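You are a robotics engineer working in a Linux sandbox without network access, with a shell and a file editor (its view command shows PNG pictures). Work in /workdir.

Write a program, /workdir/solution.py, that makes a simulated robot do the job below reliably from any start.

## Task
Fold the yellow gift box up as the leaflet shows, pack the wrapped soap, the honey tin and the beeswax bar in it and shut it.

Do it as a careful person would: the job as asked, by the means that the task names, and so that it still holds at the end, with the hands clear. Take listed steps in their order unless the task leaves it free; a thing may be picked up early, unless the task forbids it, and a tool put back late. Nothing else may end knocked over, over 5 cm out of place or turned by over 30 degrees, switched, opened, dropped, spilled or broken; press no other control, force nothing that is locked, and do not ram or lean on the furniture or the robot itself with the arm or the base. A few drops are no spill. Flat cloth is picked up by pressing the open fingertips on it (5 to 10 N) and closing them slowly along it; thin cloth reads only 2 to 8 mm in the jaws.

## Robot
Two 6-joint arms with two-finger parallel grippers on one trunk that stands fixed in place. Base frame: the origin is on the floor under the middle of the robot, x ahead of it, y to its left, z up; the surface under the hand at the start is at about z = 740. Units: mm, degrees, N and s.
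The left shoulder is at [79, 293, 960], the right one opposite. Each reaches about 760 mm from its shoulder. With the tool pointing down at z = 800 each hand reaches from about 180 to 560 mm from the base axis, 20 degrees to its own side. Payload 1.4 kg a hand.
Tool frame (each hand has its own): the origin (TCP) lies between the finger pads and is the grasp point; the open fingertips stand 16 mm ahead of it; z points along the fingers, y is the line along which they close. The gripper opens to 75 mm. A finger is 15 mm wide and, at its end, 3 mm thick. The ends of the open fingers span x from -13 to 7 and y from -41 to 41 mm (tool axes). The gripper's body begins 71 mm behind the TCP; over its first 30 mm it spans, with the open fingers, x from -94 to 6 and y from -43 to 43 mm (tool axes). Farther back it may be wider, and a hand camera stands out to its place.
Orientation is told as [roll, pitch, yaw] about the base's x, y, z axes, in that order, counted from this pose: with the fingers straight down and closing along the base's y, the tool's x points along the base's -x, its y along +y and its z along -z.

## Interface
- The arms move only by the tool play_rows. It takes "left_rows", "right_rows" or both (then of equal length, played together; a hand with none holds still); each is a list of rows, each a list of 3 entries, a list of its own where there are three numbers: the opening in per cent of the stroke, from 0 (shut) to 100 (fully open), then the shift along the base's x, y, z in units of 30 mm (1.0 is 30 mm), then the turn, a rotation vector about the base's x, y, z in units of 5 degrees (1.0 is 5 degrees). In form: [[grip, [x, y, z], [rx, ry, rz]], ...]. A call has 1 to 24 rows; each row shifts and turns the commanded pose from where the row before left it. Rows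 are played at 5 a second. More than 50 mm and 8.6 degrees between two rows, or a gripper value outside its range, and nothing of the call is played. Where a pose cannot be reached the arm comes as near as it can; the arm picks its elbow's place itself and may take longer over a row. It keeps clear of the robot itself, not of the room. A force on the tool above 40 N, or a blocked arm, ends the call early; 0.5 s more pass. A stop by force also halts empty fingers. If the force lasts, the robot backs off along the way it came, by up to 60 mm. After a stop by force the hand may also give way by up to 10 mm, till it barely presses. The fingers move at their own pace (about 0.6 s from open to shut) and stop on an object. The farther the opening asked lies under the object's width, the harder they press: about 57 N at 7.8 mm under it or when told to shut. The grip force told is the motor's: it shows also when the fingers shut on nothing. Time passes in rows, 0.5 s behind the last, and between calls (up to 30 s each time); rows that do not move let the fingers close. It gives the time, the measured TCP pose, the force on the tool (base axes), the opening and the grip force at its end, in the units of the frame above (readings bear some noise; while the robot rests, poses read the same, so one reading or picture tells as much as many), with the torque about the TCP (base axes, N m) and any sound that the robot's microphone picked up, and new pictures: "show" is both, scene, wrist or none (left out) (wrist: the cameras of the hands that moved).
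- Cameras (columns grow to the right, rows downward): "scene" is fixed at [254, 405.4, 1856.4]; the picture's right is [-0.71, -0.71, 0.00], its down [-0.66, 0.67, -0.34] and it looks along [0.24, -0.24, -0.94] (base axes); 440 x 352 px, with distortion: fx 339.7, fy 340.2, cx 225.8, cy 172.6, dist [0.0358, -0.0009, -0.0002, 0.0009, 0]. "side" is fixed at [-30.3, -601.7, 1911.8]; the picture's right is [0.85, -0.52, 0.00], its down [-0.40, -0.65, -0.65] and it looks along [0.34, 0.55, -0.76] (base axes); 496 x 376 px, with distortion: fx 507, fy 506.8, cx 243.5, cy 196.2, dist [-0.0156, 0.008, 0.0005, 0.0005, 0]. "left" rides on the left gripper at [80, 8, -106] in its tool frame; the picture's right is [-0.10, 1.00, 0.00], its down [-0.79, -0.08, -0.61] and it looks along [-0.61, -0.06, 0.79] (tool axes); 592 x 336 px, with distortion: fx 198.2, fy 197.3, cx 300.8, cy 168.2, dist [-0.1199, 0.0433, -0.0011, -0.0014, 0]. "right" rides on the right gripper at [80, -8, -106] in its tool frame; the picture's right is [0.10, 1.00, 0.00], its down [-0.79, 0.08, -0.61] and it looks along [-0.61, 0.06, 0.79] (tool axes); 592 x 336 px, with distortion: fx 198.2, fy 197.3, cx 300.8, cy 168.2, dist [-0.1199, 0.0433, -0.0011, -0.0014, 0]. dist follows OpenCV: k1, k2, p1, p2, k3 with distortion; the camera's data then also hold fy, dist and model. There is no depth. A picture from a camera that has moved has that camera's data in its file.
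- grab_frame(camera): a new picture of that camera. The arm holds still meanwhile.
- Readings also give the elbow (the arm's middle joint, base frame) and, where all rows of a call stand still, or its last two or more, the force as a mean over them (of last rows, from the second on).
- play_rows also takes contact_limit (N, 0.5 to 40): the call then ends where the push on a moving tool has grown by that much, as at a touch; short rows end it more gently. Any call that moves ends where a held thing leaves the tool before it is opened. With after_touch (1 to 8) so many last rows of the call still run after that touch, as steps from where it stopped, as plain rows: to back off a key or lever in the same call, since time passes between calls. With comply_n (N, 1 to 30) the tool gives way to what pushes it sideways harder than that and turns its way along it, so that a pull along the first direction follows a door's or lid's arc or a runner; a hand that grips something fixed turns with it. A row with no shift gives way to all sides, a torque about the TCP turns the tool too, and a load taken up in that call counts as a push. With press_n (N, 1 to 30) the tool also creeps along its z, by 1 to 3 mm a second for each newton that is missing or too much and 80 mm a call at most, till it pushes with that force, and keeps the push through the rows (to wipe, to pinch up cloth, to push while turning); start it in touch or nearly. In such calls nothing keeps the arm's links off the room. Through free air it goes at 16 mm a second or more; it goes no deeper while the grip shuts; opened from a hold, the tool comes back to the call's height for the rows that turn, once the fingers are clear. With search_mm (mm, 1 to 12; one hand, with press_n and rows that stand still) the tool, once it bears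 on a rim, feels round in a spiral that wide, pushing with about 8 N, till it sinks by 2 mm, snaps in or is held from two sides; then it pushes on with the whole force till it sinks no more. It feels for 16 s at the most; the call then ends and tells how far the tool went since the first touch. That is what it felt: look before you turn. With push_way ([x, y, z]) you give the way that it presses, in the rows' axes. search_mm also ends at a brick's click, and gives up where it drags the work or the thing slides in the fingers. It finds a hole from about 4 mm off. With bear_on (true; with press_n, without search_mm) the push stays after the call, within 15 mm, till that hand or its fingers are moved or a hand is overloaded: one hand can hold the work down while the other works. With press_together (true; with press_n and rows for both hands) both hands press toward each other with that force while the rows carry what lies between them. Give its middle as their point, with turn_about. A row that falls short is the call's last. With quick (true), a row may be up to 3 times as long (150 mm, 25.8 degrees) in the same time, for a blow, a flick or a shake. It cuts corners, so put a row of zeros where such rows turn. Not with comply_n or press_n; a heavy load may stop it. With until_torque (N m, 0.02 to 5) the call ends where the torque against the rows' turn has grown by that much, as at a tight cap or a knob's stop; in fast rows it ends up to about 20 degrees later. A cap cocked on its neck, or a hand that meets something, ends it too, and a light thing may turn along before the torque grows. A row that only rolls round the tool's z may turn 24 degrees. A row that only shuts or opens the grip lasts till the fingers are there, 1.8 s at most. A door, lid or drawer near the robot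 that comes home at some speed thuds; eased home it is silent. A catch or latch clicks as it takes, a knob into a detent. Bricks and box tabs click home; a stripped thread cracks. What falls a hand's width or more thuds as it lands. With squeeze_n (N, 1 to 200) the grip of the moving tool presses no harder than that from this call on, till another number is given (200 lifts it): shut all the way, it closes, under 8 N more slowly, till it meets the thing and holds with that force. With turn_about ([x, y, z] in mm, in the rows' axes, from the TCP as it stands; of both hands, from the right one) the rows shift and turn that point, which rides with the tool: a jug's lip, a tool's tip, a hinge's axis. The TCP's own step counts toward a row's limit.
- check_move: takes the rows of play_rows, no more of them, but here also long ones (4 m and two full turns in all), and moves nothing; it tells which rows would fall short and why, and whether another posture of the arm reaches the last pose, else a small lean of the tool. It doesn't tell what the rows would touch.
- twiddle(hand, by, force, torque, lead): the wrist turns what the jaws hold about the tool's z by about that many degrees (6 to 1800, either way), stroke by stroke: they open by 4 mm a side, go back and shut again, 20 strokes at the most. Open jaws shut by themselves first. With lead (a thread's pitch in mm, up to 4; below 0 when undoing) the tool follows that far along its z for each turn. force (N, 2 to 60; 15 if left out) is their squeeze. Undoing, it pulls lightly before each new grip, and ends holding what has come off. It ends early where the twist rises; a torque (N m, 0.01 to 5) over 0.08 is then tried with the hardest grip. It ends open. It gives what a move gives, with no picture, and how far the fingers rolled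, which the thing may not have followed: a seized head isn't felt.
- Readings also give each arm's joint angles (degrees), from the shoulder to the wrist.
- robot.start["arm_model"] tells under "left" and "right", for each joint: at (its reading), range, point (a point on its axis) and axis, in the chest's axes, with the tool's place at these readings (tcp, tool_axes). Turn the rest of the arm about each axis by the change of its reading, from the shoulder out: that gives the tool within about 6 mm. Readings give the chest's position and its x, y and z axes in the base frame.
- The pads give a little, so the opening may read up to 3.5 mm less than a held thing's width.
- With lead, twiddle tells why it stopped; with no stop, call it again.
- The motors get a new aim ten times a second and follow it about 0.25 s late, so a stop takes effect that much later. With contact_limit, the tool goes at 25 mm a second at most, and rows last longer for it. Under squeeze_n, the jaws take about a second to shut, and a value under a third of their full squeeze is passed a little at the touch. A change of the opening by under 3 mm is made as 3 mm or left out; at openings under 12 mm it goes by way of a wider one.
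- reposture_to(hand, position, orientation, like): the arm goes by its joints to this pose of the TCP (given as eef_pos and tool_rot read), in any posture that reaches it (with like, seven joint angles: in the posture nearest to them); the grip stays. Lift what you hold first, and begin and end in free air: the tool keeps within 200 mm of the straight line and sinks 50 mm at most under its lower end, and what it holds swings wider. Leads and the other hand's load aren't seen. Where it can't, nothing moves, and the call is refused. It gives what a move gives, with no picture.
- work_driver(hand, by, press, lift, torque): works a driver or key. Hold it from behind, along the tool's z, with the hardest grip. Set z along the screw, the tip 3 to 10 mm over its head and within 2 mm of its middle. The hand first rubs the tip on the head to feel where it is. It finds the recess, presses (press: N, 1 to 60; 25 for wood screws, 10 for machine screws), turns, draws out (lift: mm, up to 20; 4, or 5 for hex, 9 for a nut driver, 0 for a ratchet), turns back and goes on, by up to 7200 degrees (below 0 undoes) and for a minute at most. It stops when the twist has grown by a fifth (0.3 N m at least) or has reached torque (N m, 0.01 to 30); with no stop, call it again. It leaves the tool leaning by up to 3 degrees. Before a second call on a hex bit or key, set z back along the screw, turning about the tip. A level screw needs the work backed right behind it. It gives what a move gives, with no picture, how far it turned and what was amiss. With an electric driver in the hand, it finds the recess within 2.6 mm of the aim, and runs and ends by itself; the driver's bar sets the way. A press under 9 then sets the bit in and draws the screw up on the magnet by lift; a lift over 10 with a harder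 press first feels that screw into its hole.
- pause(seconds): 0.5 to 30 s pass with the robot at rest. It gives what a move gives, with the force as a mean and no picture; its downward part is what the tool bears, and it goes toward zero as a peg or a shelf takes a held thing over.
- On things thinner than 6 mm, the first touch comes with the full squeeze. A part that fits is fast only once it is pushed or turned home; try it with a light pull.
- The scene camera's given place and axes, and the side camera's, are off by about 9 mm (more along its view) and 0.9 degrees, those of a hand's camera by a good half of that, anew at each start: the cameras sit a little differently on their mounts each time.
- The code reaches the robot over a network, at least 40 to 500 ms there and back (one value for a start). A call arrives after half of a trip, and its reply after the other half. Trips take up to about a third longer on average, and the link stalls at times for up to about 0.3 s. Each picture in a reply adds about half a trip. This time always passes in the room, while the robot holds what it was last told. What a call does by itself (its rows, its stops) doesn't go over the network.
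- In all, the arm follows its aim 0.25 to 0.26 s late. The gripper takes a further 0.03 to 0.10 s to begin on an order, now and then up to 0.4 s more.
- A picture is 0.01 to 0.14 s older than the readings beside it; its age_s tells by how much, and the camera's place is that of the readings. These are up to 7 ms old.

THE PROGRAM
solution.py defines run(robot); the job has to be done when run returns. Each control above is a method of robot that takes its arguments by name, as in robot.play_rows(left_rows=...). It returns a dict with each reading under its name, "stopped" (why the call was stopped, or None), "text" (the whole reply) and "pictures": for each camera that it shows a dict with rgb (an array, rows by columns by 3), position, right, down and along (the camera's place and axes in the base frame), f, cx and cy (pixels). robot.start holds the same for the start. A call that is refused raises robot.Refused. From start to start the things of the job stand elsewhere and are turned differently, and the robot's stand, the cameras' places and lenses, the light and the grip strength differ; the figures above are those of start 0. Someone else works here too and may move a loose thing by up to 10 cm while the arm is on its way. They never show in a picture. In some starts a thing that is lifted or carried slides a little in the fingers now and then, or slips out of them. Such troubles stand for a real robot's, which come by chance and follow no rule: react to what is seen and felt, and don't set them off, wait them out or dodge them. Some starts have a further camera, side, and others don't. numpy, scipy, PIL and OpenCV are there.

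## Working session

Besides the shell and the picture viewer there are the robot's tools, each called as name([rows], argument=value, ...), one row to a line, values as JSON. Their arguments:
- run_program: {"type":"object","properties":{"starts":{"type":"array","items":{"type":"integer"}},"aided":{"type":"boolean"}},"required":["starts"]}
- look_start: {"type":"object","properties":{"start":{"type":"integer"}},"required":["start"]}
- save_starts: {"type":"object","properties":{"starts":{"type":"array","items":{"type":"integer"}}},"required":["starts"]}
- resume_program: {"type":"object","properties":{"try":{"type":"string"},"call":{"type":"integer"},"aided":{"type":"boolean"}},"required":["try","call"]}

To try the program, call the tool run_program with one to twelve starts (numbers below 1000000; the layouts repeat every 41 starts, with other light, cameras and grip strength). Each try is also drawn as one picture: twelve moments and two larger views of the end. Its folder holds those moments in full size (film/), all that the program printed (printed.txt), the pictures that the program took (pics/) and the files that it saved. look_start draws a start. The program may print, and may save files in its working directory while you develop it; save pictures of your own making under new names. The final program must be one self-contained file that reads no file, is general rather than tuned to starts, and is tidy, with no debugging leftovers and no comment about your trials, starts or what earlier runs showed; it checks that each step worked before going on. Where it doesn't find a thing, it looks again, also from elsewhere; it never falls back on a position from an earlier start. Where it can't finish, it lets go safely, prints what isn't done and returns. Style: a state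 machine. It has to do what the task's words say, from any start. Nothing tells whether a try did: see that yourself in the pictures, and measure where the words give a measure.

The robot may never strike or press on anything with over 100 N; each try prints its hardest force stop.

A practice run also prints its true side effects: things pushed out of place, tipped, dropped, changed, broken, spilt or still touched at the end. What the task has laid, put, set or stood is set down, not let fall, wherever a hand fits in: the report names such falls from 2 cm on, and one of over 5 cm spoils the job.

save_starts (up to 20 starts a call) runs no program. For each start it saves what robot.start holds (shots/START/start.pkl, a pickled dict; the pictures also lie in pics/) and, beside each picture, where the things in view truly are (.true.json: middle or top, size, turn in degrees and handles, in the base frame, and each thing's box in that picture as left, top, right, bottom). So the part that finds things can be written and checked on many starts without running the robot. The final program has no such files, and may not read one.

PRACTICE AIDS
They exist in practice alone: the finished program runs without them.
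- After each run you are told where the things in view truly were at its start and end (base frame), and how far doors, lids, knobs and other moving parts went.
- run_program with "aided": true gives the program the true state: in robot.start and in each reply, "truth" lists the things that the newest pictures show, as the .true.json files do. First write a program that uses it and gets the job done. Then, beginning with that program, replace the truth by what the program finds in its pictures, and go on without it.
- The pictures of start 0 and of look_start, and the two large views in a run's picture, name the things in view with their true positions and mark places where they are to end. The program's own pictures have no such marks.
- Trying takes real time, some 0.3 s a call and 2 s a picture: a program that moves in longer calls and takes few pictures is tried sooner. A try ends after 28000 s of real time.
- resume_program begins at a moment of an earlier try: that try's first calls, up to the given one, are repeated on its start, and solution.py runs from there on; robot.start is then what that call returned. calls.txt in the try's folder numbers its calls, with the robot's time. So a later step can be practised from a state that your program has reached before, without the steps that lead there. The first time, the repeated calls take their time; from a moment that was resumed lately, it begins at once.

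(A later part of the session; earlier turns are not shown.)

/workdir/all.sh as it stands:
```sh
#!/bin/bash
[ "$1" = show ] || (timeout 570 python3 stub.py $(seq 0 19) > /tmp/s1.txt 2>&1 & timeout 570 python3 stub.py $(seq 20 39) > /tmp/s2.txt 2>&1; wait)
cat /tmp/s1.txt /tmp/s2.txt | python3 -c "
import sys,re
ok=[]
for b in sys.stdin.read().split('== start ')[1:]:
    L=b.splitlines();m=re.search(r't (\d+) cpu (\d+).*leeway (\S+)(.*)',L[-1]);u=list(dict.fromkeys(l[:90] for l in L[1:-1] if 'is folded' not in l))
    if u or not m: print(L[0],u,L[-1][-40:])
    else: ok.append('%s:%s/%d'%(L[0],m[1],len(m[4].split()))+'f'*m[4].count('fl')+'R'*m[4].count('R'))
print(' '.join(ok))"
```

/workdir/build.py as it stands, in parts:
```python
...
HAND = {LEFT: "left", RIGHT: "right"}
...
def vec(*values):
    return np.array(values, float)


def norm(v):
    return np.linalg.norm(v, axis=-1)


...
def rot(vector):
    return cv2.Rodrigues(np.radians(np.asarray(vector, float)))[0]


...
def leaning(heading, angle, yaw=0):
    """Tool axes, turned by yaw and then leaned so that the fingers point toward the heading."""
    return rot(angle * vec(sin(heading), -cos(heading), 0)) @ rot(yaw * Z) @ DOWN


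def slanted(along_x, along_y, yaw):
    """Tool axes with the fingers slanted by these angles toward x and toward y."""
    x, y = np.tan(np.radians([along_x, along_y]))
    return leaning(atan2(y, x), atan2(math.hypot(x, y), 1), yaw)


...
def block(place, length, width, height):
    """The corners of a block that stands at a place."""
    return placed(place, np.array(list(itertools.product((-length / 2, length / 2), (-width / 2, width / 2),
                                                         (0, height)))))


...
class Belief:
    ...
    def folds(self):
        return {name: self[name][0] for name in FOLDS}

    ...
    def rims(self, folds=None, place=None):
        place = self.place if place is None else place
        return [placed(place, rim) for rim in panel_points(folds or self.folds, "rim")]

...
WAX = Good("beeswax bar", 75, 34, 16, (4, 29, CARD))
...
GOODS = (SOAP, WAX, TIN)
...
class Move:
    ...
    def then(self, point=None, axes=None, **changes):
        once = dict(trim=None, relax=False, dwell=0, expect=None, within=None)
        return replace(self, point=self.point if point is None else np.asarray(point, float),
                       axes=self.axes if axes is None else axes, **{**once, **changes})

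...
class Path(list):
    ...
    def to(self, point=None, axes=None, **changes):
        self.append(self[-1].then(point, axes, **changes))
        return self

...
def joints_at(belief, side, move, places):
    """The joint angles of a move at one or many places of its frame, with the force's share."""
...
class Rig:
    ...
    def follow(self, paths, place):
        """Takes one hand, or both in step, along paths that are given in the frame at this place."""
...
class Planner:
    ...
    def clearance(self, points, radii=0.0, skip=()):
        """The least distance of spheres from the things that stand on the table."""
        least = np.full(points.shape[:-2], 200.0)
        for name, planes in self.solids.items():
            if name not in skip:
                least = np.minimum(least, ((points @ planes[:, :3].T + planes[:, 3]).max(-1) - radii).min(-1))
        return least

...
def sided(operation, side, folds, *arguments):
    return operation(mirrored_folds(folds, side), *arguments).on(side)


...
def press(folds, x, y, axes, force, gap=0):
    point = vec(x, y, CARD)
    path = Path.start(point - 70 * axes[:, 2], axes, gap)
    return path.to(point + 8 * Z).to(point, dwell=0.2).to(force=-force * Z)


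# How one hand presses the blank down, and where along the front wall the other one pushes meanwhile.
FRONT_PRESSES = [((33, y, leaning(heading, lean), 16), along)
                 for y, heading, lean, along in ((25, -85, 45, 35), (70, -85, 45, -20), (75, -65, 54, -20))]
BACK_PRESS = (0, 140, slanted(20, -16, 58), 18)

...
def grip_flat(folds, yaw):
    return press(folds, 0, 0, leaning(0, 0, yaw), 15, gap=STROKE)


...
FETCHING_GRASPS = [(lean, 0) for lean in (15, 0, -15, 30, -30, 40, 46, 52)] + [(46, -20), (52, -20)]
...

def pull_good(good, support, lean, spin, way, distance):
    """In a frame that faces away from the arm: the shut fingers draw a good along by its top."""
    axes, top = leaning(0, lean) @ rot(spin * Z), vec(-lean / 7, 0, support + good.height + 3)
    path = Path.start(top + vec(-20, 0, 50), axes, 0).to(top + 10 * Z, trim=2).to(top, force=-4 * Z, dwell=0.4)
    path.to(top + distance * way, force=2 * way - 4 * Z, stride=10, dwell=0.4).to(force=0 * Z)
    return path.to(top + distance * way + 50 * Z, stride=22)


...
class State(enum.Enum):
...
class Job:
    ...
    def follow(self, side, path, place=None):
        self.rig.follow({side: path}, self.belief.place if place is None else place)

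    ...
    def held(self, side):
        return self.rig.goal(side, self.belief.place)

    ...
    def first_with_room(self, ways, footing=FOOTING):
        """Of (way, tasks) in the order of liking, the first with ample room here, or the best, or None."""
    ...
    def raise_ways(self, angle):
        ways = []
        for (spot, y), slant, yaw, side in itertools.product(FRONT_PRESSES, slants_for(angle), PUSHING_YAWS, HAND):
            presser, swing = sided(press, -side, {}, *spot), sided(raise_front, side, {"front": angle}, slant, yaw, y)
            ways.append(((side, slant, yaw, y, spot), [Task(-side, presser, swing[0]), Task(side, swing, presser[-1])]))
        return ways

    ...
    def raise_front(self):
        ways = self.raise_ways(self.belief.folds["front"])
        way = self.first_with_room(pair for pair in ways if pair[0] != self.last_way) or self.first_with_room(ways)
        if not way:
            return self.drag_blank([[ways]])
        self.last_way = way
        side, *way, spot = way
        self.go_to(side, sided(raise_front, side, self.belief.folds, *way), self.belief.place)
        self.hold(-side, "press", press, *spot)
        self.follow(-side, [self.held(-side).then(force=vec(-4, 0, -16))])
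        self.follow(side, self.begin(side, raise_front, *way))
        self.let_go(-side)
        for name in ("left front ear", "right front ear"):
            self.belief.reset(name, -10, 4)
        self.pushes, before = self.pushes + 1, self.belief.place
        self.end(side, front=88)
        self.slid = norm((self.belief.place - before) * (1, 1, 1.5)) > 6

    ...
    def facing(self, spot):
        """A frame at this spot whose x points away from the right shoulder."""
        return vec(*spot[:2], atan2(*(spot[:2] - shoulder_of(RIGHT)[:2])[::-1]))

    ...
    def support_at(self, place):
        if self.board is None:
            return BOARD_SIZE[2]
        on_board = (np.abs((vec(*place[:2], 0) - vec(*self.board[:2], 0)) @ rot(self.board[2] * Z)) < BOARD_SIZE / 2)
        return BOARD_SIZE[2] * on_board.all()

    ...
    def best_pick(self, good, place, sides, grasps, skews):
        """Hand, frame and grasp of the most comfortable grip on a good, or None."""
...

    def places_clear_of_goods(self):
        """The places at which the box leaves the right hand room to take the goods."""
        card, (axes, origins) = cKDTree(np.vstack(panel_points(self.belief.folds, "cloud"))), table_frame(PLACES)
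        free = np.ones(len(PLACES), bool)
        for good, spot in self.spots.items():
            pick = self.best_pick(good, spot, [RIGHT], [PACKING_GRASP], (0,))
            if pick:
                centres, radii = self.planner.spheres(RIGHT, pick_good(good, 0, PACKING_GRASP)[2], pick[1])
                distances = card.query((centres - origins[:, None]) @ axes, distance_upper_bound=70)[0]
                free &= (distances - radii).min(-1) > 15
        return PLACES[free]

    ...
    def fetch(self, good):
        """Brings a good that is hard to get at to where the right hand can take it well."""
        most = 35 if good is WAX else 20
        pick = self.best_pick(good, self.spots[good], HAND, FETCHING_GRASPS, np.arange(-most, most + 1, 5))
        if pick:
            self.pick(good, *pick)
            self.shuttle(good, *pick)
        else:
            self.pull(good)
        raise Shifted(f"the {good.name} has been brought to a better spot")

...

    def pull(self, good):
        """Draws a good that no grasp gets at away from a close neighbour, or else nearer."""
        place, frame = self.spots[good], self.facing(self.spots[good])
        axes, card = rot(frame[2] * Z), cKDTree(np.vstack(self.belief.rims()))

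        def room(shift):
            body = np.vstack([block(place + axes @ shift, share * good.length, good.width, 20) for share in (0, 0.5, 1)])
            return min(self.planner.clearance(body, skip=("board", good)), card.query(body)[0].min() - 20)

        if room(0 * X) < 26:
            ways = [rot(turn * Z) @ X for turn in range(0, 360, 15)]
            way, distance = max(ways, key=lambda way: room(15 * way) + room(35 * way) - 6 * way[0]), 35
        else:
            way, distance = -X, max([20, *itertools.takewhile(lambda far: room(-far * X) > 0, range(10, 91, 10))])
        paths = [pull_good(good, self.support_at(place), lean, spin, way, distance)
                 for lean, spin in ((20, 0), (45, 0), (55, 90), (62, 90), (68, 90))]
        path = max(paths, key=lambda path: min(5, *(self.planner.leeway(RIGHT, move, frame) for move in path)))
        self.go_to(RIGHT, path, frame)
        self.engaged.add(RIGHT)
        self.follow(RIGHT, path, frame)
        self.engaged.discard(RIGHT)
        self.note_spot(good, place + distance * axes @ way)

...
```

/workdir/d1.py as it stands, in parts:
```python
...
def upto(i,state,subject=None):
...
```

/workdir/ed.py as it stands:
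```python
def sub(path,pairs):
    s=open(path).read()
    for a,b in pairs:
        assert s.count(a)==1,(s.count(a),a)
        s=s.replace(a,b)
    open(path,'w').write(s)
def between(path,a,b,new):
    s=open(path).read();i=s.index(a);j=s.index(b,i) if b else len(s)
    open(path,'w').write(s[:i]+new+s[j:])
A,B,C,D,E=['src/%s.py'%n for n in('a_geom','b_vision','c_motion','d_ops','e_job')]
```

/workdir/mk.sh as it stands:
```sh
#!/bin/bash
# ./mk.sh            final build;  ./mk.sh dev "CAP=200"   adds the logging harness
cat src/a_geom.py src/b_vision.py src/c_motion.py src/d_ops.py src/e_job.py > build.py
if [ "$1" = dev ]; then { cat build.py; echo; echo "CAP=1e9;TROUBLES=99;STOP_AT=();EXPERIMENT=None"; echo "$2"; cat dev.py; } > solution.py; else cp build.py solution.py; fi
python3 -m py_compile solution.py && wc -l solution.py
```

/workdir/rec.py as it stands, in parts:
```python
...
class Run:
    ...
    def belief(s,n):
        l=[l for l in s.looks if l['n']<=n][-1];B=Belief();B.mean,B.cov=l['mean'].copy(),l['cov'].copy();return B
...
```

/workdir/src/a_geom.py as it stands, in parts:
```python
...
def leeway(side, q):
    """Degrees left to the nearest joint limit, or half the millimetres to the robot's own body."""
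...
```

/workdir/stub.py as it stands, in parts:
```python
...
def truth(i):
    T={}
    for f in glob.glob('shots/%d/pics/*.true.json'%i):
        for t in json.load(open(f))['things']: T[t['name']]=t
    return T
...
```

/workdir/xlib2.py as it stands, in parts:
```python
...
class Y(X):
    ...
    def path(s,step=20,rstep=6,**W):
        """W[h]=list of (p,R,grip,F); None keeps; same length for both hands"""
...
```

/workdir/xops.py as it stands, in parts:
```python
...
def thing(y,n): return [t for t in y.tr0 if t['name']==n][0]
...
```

```bash
cd /workdir; sleep 500; cat /tmp/all.txt; ./all.sh show
```

```text
21 ['Not done: packing (wrapped soap) keeps failing. Side walls latched: 2 of 2. Goods not pack']  pull pull pull pull pull pull pull pull
32 ['Trouble in raising the front wall: the left hand cannot reach that far', 'Trouble in withdrawing: the left hand cannot reach that far', 'Not done: raising the front wall keeps failing. Side walls latched: 0 of 2. Goods not pack']  140 rows 610 pics 64 worst leeway -4.5 
0:686/6 1:703/8 2:770/10ff 3:743/10 4:700/7 5:732/7f 6:687/7 7:780/10 8:690/7 9:756/9f 10:718/8f 11:799/12ffRR 12:751/8f 13:685/7 20:716/7 22:692/7 23:700/7f 24:692/7 25:733/7f 26:750/9 27:723/8f 28:757/8f 29:682/6 30:684/6 31:687/7 33:714/9 34:717/8f 35:713/8f
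```

```bash
cd /workdir; cat stub.py | head -90; cat d1.py
```

```text
"""offline stand-in for the robot: python3 stub.py START [START...] [-v]"""
import sys,pickle,json,glob,time,traceback,os
os.environ.setdefault('OMP_NUM_THREADS','1');os.environ.setdefault('OPENBLAS_NUM_THREADS','1')
for f in('a_geom','b_vision','c_motion','d_ops','e_job'): exec(compile(open('src/%s.py'%f).read(),'src/%s.py'%f,'exec'))
cv2.setNumThreads(1)
np.set_printoptions(precision=1,suppress=True,linewidth=200)
V='-v' in sys.argv
def truth(i):
    T={}
    for f in glob.glob('shots/%d/pics/*.true.json'%i):
        for t in json.load(open(f))['things']: T[t['name']]=t
    return T
def to_rpy(R):
    M=R@DOWN.T
    return [atan2(M[2,1],M[2,2]),np.degrees(np.arcsin(-np.clip(M[2,0],-1,1))),atan2(M[1,0],M[0,0])]
class Stub:
    class Refused(Exception): pass
    def __init__(s,i):
        Stub.me=s;s.start=pickle.load(open('shots/%d/start.pkl'%i,'rb'));s.t=0;s.cpu=0;s.calls=0;s.pics=0;s.rows=0;s.last=time.process_time()
        s.pose={n:[vec(*s.start[n+'_eef_pos']),from_rpy(s.start[n+'_tool_rot']),75.] for n in('left','right')}
        s.mount={n:View(n,s.start['pictures'][n],s.start) for n in s.pose};s.worst=99
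    def tick(s,dt):
        c=time.process_time()-s.last;s.cpu+=c;s.t+=dt+.3+c;s.calls+=1
    def reply(s,**k):
        r=dict(stopped=None,text='heard: click',t=s.t,pictures={})
        for n,(p,R,g) in s.pose.items(): r.update({n+'_eef_pos':list(p),n+'_tool_rot':to_rpy(R),n+'_finger_gap':g})
        r.update(k);s.last=time.process_time();return r
    def play_rows(s,left_rows=None,right_rows=None,**k):
        n=len(left_rows or right_rows);assert 1<=n<=24;s.tick(n/5+.5);s.rows+=n
        json.dumps([left_rows,right_rows,k])
        for name,rows in(('left',left_rows),('right',right_rows)):
            for g,d,w in rows or []:
                assert 0<=g<=100 and norm(vec(*d))*30<=50 and norm(vec(*w))*5<=8.6,(g,d,w)
                P=s.pose[name];P[0]=P[0]+30*vec(*d);P[1]=rot(5*vec(*w))@P[1];P[2]=g*.75
                sd=1 if name=='left' else -1;q=inverse(sd,P[0],P[1]);lw=leeway(sd,q);s.worst=min(s.worst,lw)
                if norm(Posture(sd,q).tcp-P[0])>1: print('   !! unreachable',name,P[0])
        return s.reply()
    def pause(s,seconds): assert .5<=seconds<=30;s.tick(seconds);return s.reply()
    def reposture_to(s,**k): json.dumps(k);s.tick(1);return s.reply()
    def grab_frame(s,camera):
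        s.tick(.15);s.pics+=1;J=s.job;p=dict(s.start['pictures'][camera])
        if camera in s.pose:
            P=s.pose[camera];m=s.mount[camera];A=P[1]@m.axes
            p.update(position=list(P[0]+P[1]@m.position),right=list(A[:,0]),down=list(A[:,1]),along=list(A[:,2]))
        elif not J.tries[State.CREASE_FRONT,None]: return s.reply(pictures={camera:p})
        v=View(camera,p,s.reply());m=cv2.GaussianBlur(np.maximum(*[v.silhouette(J.belief.camera(v),[r+k*1.0*np.cross(r[1]-r[0],r[len(r)//2]-r[0])/norm(np.cross(r[1]-r[0],r[len(r)//2]-r[0])+1e-9) for r in J.belief.rims()]) for k in(1,-1)]),(0,0),.7)[...,None]
        p['rgb']=np.uint8(m*vec(215,190,70)+(1-m)*vec(170,125,85))
        return s.reply(pictures={camera:p})
def _gap(self,side):
    g=self.arms[side].goal
    if g is not None and g.expect: return np.mean(g.expect)
    J=Stub.me.job
    return 40 if J.load else self.readings[HAND[side]+'_finger_gap']
Rig.gap=_gap
Rig.verify=lambda s,a:None
def spot_good(good,view,camera,support):
    p=GP.get(good)
    if p is None: return []
    u=view.project(camera,vec(*p[:2],755))
    return [(1,p.copy())] if (u>10).all() and (u<np.flip(view.card.shape)-10).all() else []
_put=Job.put
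def put(self,side,path,place):
    _put(self,side,path,place)
    GP[self.good]=None if place is None else place.copy()
    if place is not None: CARRY.append('shuttle')
Job.put=put
_pick=Job.pick
def pick(self,good,*a):
    self.good=good
    if V: print('        pick',good.name,a)
    _pick(self,good,*a)
Job.pick=pick
_pull=Job.pull
def pull(self,good):
    _pull(self,good);GP[good]=self.spots[good].copy();CARRY.append('pull')
    if V: print('        pull',good.name,GP[good])
Job.pull=pull
_loc=Belief.locate
Belief.locate=lambda self,*a: None if getattr(self,'frozen',0) else _loc(self,*a)
_ns=Job.next_state
def ns(self):
    r=_ns(self);R=Stub.me
    LOG.append('%5.0f cpu%4.0f %-13s %-12s at %s %s'%(R.t,R.cpu,r[0].name,getattr(r[1],'name',r[1]),self.belief.place.round(),{HAND[k][0]:v for k,v in self.holds.items() if v}))
    if V: print(LOG[-1])
    return r
Job.next_state=ns
_carry=Job.carry
def carry(self,side,legs):
    CARRY.append(HAND[side][0]+self.holds[side][0:2]);
    if V: print('        carry',HAND[side],self.holds[side],np.array(legs).round().tolist())
from stub import *
import stub
class Stop(Exception): pass
def upto(i,state,subject=None):
    T=truth(i);stub.GP={g:vec(*T[g.name]['centre'][:2],T[g.name]['yaw']) for g in GOODS if g.name in T};stub.LOG=[];stub.CARRY=[]
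    R=Stub(i);J=R.job=Job(R);J.T=T;o=J.next_state
    def n():
        r=o()
        if r[0] is state and subject in(None,r[1]): raise Stop
        return r
    J.next_state=n
    try: J.run()
    except Stop: pass
    return J
if __name__=='__main__':
  for i in (2,7,10,11,17,19,21,25,30,32,33):
    J=upto(i,State.CREASE_FRONT);P=J.planner;pl=J.belief.place
    print(i,pl,'edge %.0f'%P.table_edge,'board',J.board,[truth(i).get('goods board',{}).get(k) for k in('centre','yaw')],'boxclear %.0f'%P.box_clearance(J.belief.folds,pl[None])[0])
    for way in itertools.product((LEFT,RIGHT),(1,-1)):
        ts=J.front_tasks(*way);print('   ',way,[('%.0f'%min(P.leeway(t.side,m,pl) for m in t.path),'%.0f'%min(P.clearance(*P.spheres(t.side,m,pl)) for m in t.path)) for t in ts],'apart %.0f'%min(apart(P.spheres(ts[2].side,m,pl),P.spheres(-ts[2].side,ts[2].partner,pl)) for m in ts[2].path))
    print('    flat',[(sd,o,'%.0f'%P.comfort_here([Task(sd,sided(grip_flat,sd,{},*o))],footing=FOOTING*.3)) for sd in HAND for o in GRIPS['flat'][1]])
```

```bash
cd /workdir; cat > d25.py <<'E'
from d1 import *
J=upto(32,State.RAISE_FRONT);P=J.planner;pl=J.belief.place;print(pl,J.belief.folds['front'])
ways=J.raise_ways(J.belief.folds['front']);way=J.first_with_room(ways);print(way and way[:4])
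if way:
    for m in sided(raise_front,way[0],J.belief.folds,*way[1:4]):
        print(m.point,joints_at(J.belief,way[0],m,pl),'%.1f'%P.leeway(way[0],m,pl))
E
python3 d25.py & python3 stub.py 21 -v | grep -A22 "PACK  " | head -40; wait; sed -n 200,240p src/a_geom.py; ./all.sh show
```

```text
[341.2  85.8  28.4] 23.36
(-1, 16, 70, 35)
[-139.3  -35.    87.6] [ 47.5   6.5 136.   15.9   9.6 -91. ] 8.0
[-133.3  -35.    17.6] [ 47.4  21.2 139.9  -2.7   9.6 -90.8] 5.7
[-117.8  -35.    21.3] [ 46.3  22.5 135.9  -0.5   9.9 -89.9] 10.2
[-109.3  -35.    35.3] [ 45.6  20.6 132.7   2.2   9.8 -89.6] 21.0
[-98.7 -35.   46. ] [ 44.8  20.  129.    4.3   9.8 -89.3] 28.7
[-86.5 -35.   54.5] [ 44.1  20.5 125.3   6.8   9.7 -88.7] 29.3
[-73.  -35.   59.9] [ 43.1  22.7 119.9  11.   10.  -87.9] 30.1
[-59.2 -35.   63.2] [ 41.7  27.9 110.2  20.4  11.5 -86.3] 31.7
[-46.2 -35.   64.3] [ 40.7  33.8 100.2  29.6  12.7 -84.8] 33.2
[-33.  -35.   62.7] [ 39.8  40.4  90.1  38.3  13.4 -83.3] 34.7
[-20.3 -35.   58.2] [ 39.5  43.7  86.3  39.9  12.9 -82.9] 35.1
[ -8.7 -35.   51.1] [ 39.3  47.2  82.9  41.3  12.5 -82.4] 35.6
[ -5.4 -35.   48. ] [ 39.2  48.7  82.1  41.6  11.8 -82.3] 35.7
[ -3.  -35.   45.6] [ 39.1  49.8  81.6  41.2  11.  -82.2] 35.8
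[ -0.8 -35.   43. ] [ 39.   51.   81.1  41.   10.2 -82.2] 35.8
[  0.6 -35.   41.2] [ 39.   52.   80.8  40.5   9.2 -82.2] 35.8
[  1.9 -35.   39.3] [ 38.9  53.1  80.7  40.2   8.1 -82.1] 35.9
[ -8.7 -35.   51.1] [ 39.8  46.2  83.1  45.8  15.8 -81.9] 36.1
[-28.7 -35.   61.5] [ 40.3  41.2  89.5  44.2  15.8 -82.4] 35.6
[-45.1 -35.   64.3] [ 40.8  37.8  94.8  42.3  15.7 -82.9] 35.1
[-67.2 -35.   61.2] [ 41.5  34.1 102.   38.6  15.7 -83.7] 34.3
[-100.  -35.  110.] [ 42.6  22.9 106.9  44.7  15.7 -84.8] 32.2
  424 cpu  12 PACK          beeswax bar  at [480. 180.  10.] {'l': 'latch'}
        carry left wall [[470.0, 150.0, 20.0], [460.0, 120.0, 30.0]]
        pick beeswax bar (-1, array([ 689., -177.,  -34.]), (52, 0))
  464 cpu  14 PACK          beeswax bar  at [460. 120.  30.] {}
        pick beeswax bar (-1, array([ 540., -140.,  -30.]), (30, 0))
  491 cpu  15 PACK          wrapped soap at [460. 120.  30.] {}
        pull wrapped soap [ 683.1 -163.3  -71. ]
  508 cpu  15 PACK          wrapped soap at [460. 120.  30.] {}
        pull wrapped soap [ 653.8 -169.7  -71. ]
  520 cpu  15 PACK          wrapped soap at [460. 120.  30.] {}
        pull wrapped soap [ 684.9 -153.6  -71. ]
  531 cpu  16 PACK          wrapped soap at [460. 120.  30.] {}
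        pull wrapped soap [ 645.9 -162.7  -71. ]
  542 cpu  16 PACK          wrapped soap at [460. 120.  30.] {}
        pull wrapped soap [ 676.8 -146.2  -71. ]
  553 cpu  16 PACK          wrapped soap at [460. 120.  30.] {}
        pull wrapped soap [ 647.7 -153.5  -71. ]
  564 cpu  17 PACK          wrapped soap at [460. 120.  30.] {}
        pull wrapped soap [ 678.3 -136.5  -71. ]
  575 cpu  17 PACK          wrapped soap at [460. 120.  30.] {}
        pull wrapped soap [ 639.6 -146.7  -71. ]
  586 cpu  17 PACK          wrapped soap at [460. 120.  30.] {}
        pull wrapped soap [ 670.  -129.3  -71. ]
  596 cpu  18 PACK          wrapped soap at [460. 120.  30.] {}
Not done: packing (wrapped soap) keeps failing. Side walls latched: 2 of 2. Goods not packed: wrapped soap, honey tin. Lid at -8 of 90 degrees.
   t 606 cpu 18 calls 381 rows 1451 pics 107 worst leeway 3.8 lfr lfr lfr rfr lwa shuttle pull pull pull pull pull pull pull pull pull
def elbow_angles(out, up):
    """Shoulder and elbow angles that put the forearm's end so far out and up."""
    span = np.minimum(np.hypot(out, up), UPPER_ARM + FOREARM)
    corner = (UPPER_ARM ** 2 + span ** 2 - FOREARM ** 2) / (2 * UPPER_ARM * span)
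    shoulder = atan2(out, up) - np.degrees(np.arccos(np.clip(corner, -1, 1)))
    forearm = atan2(out - UPPER_ARM * sin(shoulder), up - UPPER_ARM * cos(shoulder))
    return shoulder, forearm - shoulder + ELBOW_BEND


def inverse(side, tcp, axes):
    wrist = tcp - axes @ WRIST_TO_TCP - shoulder_of(side)
    azimuth = atan2(wrist[..., 1], wrist[..., 0])
    out = cos(azimuth)[..., None] * X + sin(azimuth)[..., None] * Y
    fingers, thumb = axes[..., 2], axes[..., 0]
    lean = atan2(-dot(fingers, out), -fingers[..., 2])
    roll = np.degrees(np.arcsin(np.clip(dot(fingers, np.cross(Z, out)), -1, 1)))
    shoulder, elbow = elbow_angles(dot(wrist, out) + WRIST * sin(lean) - 20,
                                   wrist[..., 2] + WRIST * cos(lean))
    unspun = sin(lean)[..., None] * Z - cos(lean)[..., None] * out
    spin = -atan2(dot(np.cross(unspun, thumb), fingers), dot(unspun, thumb))
    return np.stack([azimuth, shoulder, elbow, lean + 180 - shoulder - elbow, roll, spin], -1)


def leeway(side, q):
    """Degrees left to the nearest joint limit, or half the millimetres to the robot's own body."""
    arm = Posture(side, q)
    hand = GUARDS @ np.swapaxes(arm.axes, -1, -2) + arm.tcp[..., None, :]
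    x, y, z = np.moveaxis(np.concatenate([hand, arm.points[..., 3:5, :]], -2), -1, 0)
    deck = norm(np.maximum(np.stack([x - 155, np.abs(y) - 419, np.abs(z - 830) - 13], -1), 0))
    mount = norm(np.maximum(np.stack([np.hypot(x - 58, np.abs(y) - 300) - 51, np.abs(z - 913) - 70], -1), 0))
    room = (np.minimum(deck, mount) - GUARD_RADII).min(-1)
    return np.minimum(np.minimum(q - LOWEST, HIGHEST - q).min(-1), room / 2)


def lifted(q, height):
    """The posture q with the hand raised and drawn in a little."""
    forearm = q[1] + q[2] - ELBOW_BEND
    shoulder, elbow = elbow_angles(UPPER_ARM * sin(q[1]) + FOREARM * sin(forearm) - 0.35 * height,
                                   UPPER_ARM * cos(q[1]) + FOREARM * cos(forearm) + height)
    return np.clip(vec(q[0], shoulder, elbow, q[1:4].sum() - shoulder - elbow, q[4], q[5]),
                   LOWEST + 4, HIGHEST - 4)
21 ['Not done: packing (wrapped soap) keeps failing. Side walls latched: 2 of 2. Goods not pack']  pull pull pull pull pull pull pull pull
32 ['Trouble in raising the front wall: the left hand cannot reach that far', 'Trouble in withdrawing: the left hand cannot reach that far', 'Not done: raising the front wall keeps failing. Side walls latched: 0 of 2. Goods not pack']  140 rows 610 pics 64 worst leeway -4.5 
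0:686/6 1:703/8 2:770/10ff 3:743/10 4:700/7 5:732/7f 6:687/7 7:780/10 8:690/7 9:756/9f 10:718/8f 11:799/12ffRR 12:751/8f 13:685/7 14:696/8 20:716/7 22:692/7 23:700/7f 24:692/7 25:733/7f 26:750/9 27:723/8f 28:757/8f 29:682/6 30:684/6 31:687/7 33:714/9 34:717/8f 35:713/8f 36:730/9fNoneType: None
```

```bash
cd /workdir; python3 - <<'E'
from ed import *
sub(D,[('''    return path.to(point + 8 * Z).to(point, dwell=0.2).to(force=-force * Z)
''','''    return path.to(point + 8 * Z).to(point, dwell=0.2).to(force=force)
'''),('leaning(heading, lean), 16), along)','leaning(heading, lean), vec(-4, 0, -16)), along)'),
('slanted(20, -16, 58), 18)','slanted(20, -16, 58), -18 * Z)'),('leaning(0, 0, yaw), 15, gap','leaning(0, 0, yaw), -15 * Z, gap')])
sub(E,[('''        self.follow(-side, [self.held(-side).then(force=vec(-4, 0, -16))])
''','')])
between(E,'    def pull(self, good):','        path = max(paths, key=lambda path: min(5','''    def pulling_shift(self, good):
        """The least shift of a good that lets a grasp get at it, or else one that brings it nearer."""
        place, card = self.spots[good], cKDTree(np.vstack(self.belief.rims()))
        toward_arm = -rot(self.facing(place)[2] * Z) @ X

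        def room(shift):
            body = np.vstack([block(place + shift, share * good.length, good.width, 20) for share in (0, 0.5, 1)])
            return min(self.planner.clearance(body, skip=("board", good)), card.query(body)[0].min() - 20, 30)

        def cost(shift):
            return norm(shift) - shift @ toward_arm / 2 - 5 * self.support_at(place + shift)

        least, ways = min(room(0 * X) - 1, 5), [rot(turn * Z) @ toward_arm for turn in range(0, 360, 20)]
        shifts = [shift for way in ways for shift in itertools.takewhile(
            lambda shift: room(shift) > least, np.outer(range(15, 106, 15), way)) if norm(shift) > 20]
        for shift in sorted(shifts, key=cost):
            if room(shift) > 26 and self.fetching_pick(good, place + shift * (1 - 12 / norm(shift))):
                return shift
        return max(shifts, key=lambda shift: shift @ toward_arm + 3 * room(shift), default=20 * toward_arm)

    def pull(self, good):
        """Slides a good that no grasp gets at: it lies too far off, or too close to another thing."""
        place, frame, shift = self.spots[good], self.facing(self.spots[good]), self.pulling_shift(good)
        paths = [pull_good(good, self.support_at(place), lean, spin, shift @ rot(frame[2] * Z))
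                 for lean, spin in ((20, 0), (45, 0), (55, 90), (62, 90), (68, 90))]
''')
sub(E,[('place + distance * axes @ way','place + shift'),
('''        most = 35 if good is WAX else 20
        pick = self.best_pick(good, self.spots[good], HAND, FETCHING_GRASPS, np.arange(-most, most + 1, 5))
''','''        pick = self.fetching_pick(good, self.spots[good])
'''),
('''    def places_clear_of_goods(self):''','''    def fetching_pick(self, good, place):
        most = 35 if good is WAX else 20
        return self.best_pick(good, place, HAND, FETCHING_GRASPS, np.arange(-most, most + 1, 5))

    def places_clear_of_goods(self):''')])
sub(D,[('lean, spin, way, distance):','lean, spin, shift):'),
('''    path.to(top + distance * way, force=2 * way - 4 * Z, stride=10, dwell=0.4).to(force=0 * Z)
    return path.to(top + distance * way + 50 * Z, stride=22)''','''    path.to(top + shift, force=2 * shift / norm(shift) - 4 * Z, stride=10, dwell=0.4).to(force=0 * Z)
    return path.to(top + shift + 50 * Z, stride=22)''')])
E
python3 stub.py 32 39 | tail -8 & python3 stub.py 21 -v | grep -A22 "PACK  " | head -24; wait; python3 - <<'E'
from stub import *
T=truth(21)
for g in GOODS: print(g.name,T[g.name]['centre'],T[g.name]['yaw'])
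print(T['goods board']['centre'],T['goods board']['yaw'])
E
```

```text
  425 cpu  15 PACK          beeswax bar  at [480. 180.  10.] {'l': 'latch'}
        carry left wall [[470.0, 150.0, 20.0], [460.0, 120.0, 30.0]]
        pick beeswax bar (-1, array([ 689., -177.,  -34.]), (52, 0))
  466 cpu  17 PACK          beeswax bar  at [460. 120.  30.] {}
        pick beeswax bar (-1, array([ 540., -140.,  -30.]), (30, 0))
  494 cpu  18 PACK          wrapped soap at [460. 120.  30.] {}
        pull wrapped soap [ 666.9 -130.1  -71. ]
  536 cpu  44 PACK          wrapped soap at [460. 120.  30.] {}
        pull wrapped soap [ 612.3 -105.3  -71. ]
  553 cpu  48 PACK          wrapped soap at [460. 120.  30.] {}
        pick wrapped soap (1, array([ 612.3, -105.3,  -51. ]), (52, 0))
  583 cpu  50 PACK          wrapped soap at [460. 120.  30.] {}
        pick wrapped soap (-1, array([ 540., -140.,  -30.]), (30, 0))
  614 cpu  50 PACK          honey tin    at [460. 120.  30.] {}
        pick honey tin (-1, array([ 605., -210.,  -38.]), (30, 0))
  639 cpu  50 CREASE_TUCK   None         at [460. 120.  30.] {}
        carry left wall [[490.0, 130.0, 10.0], [520.0, 140.0, -10.0]]
  684 cpu  51 FOLD_WING     -1           at [520. 140. -10.] {'l': 'wall'}
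  713 cpu  53 FOLD_WING     1            at [520. 140. -10.] {'l': 'wall'}
        carry right wall [[520.0, 120.0, 20.0], [520.0, 100.0, 50.0]]
  756 cpu  54 SHUT_LID      None         at [520. 100.  50.] {'r': 'wall'}
  800 cpu  55 FINISH        None         at [520. 100.  50.] {}
  809 cpu  56 DONE          None         at [520. 100.  50.] {}
The box is folded, packed and shut.
== start 32
The box is folded, packed and shut.
   t 741 cpu 45 calls 446 rows 1701 pics 132 worst leeway 2.3 lfl lfr lfr rfr rfr lwa lwa rwa
== start 39
The box is folded, packed and shut.
   t 762 cpu 26 calls 478 rows 1772 pics 131 worst leeway 3.8 lfr lfr lfr rfr lwa shuttle pull shuttle lwa rwa
wrapped soap [771.0, -144.0, 756.0] -71.0
beeswax bar [689.0, -177.0, 756.0] -64.0
honey tin [605.0, -210.0, 757.0] -68.0Traceback (most recent call last):
  File "<stdin>", line 4, in <module>
KeyError: 'goods board'
```

```bash
cd /workdir; rm -rf src_065; cp -r src src_065; ./mk.sh dev "CAP=950;TROUBLES=4"
```

```text
2606 solution.py
```

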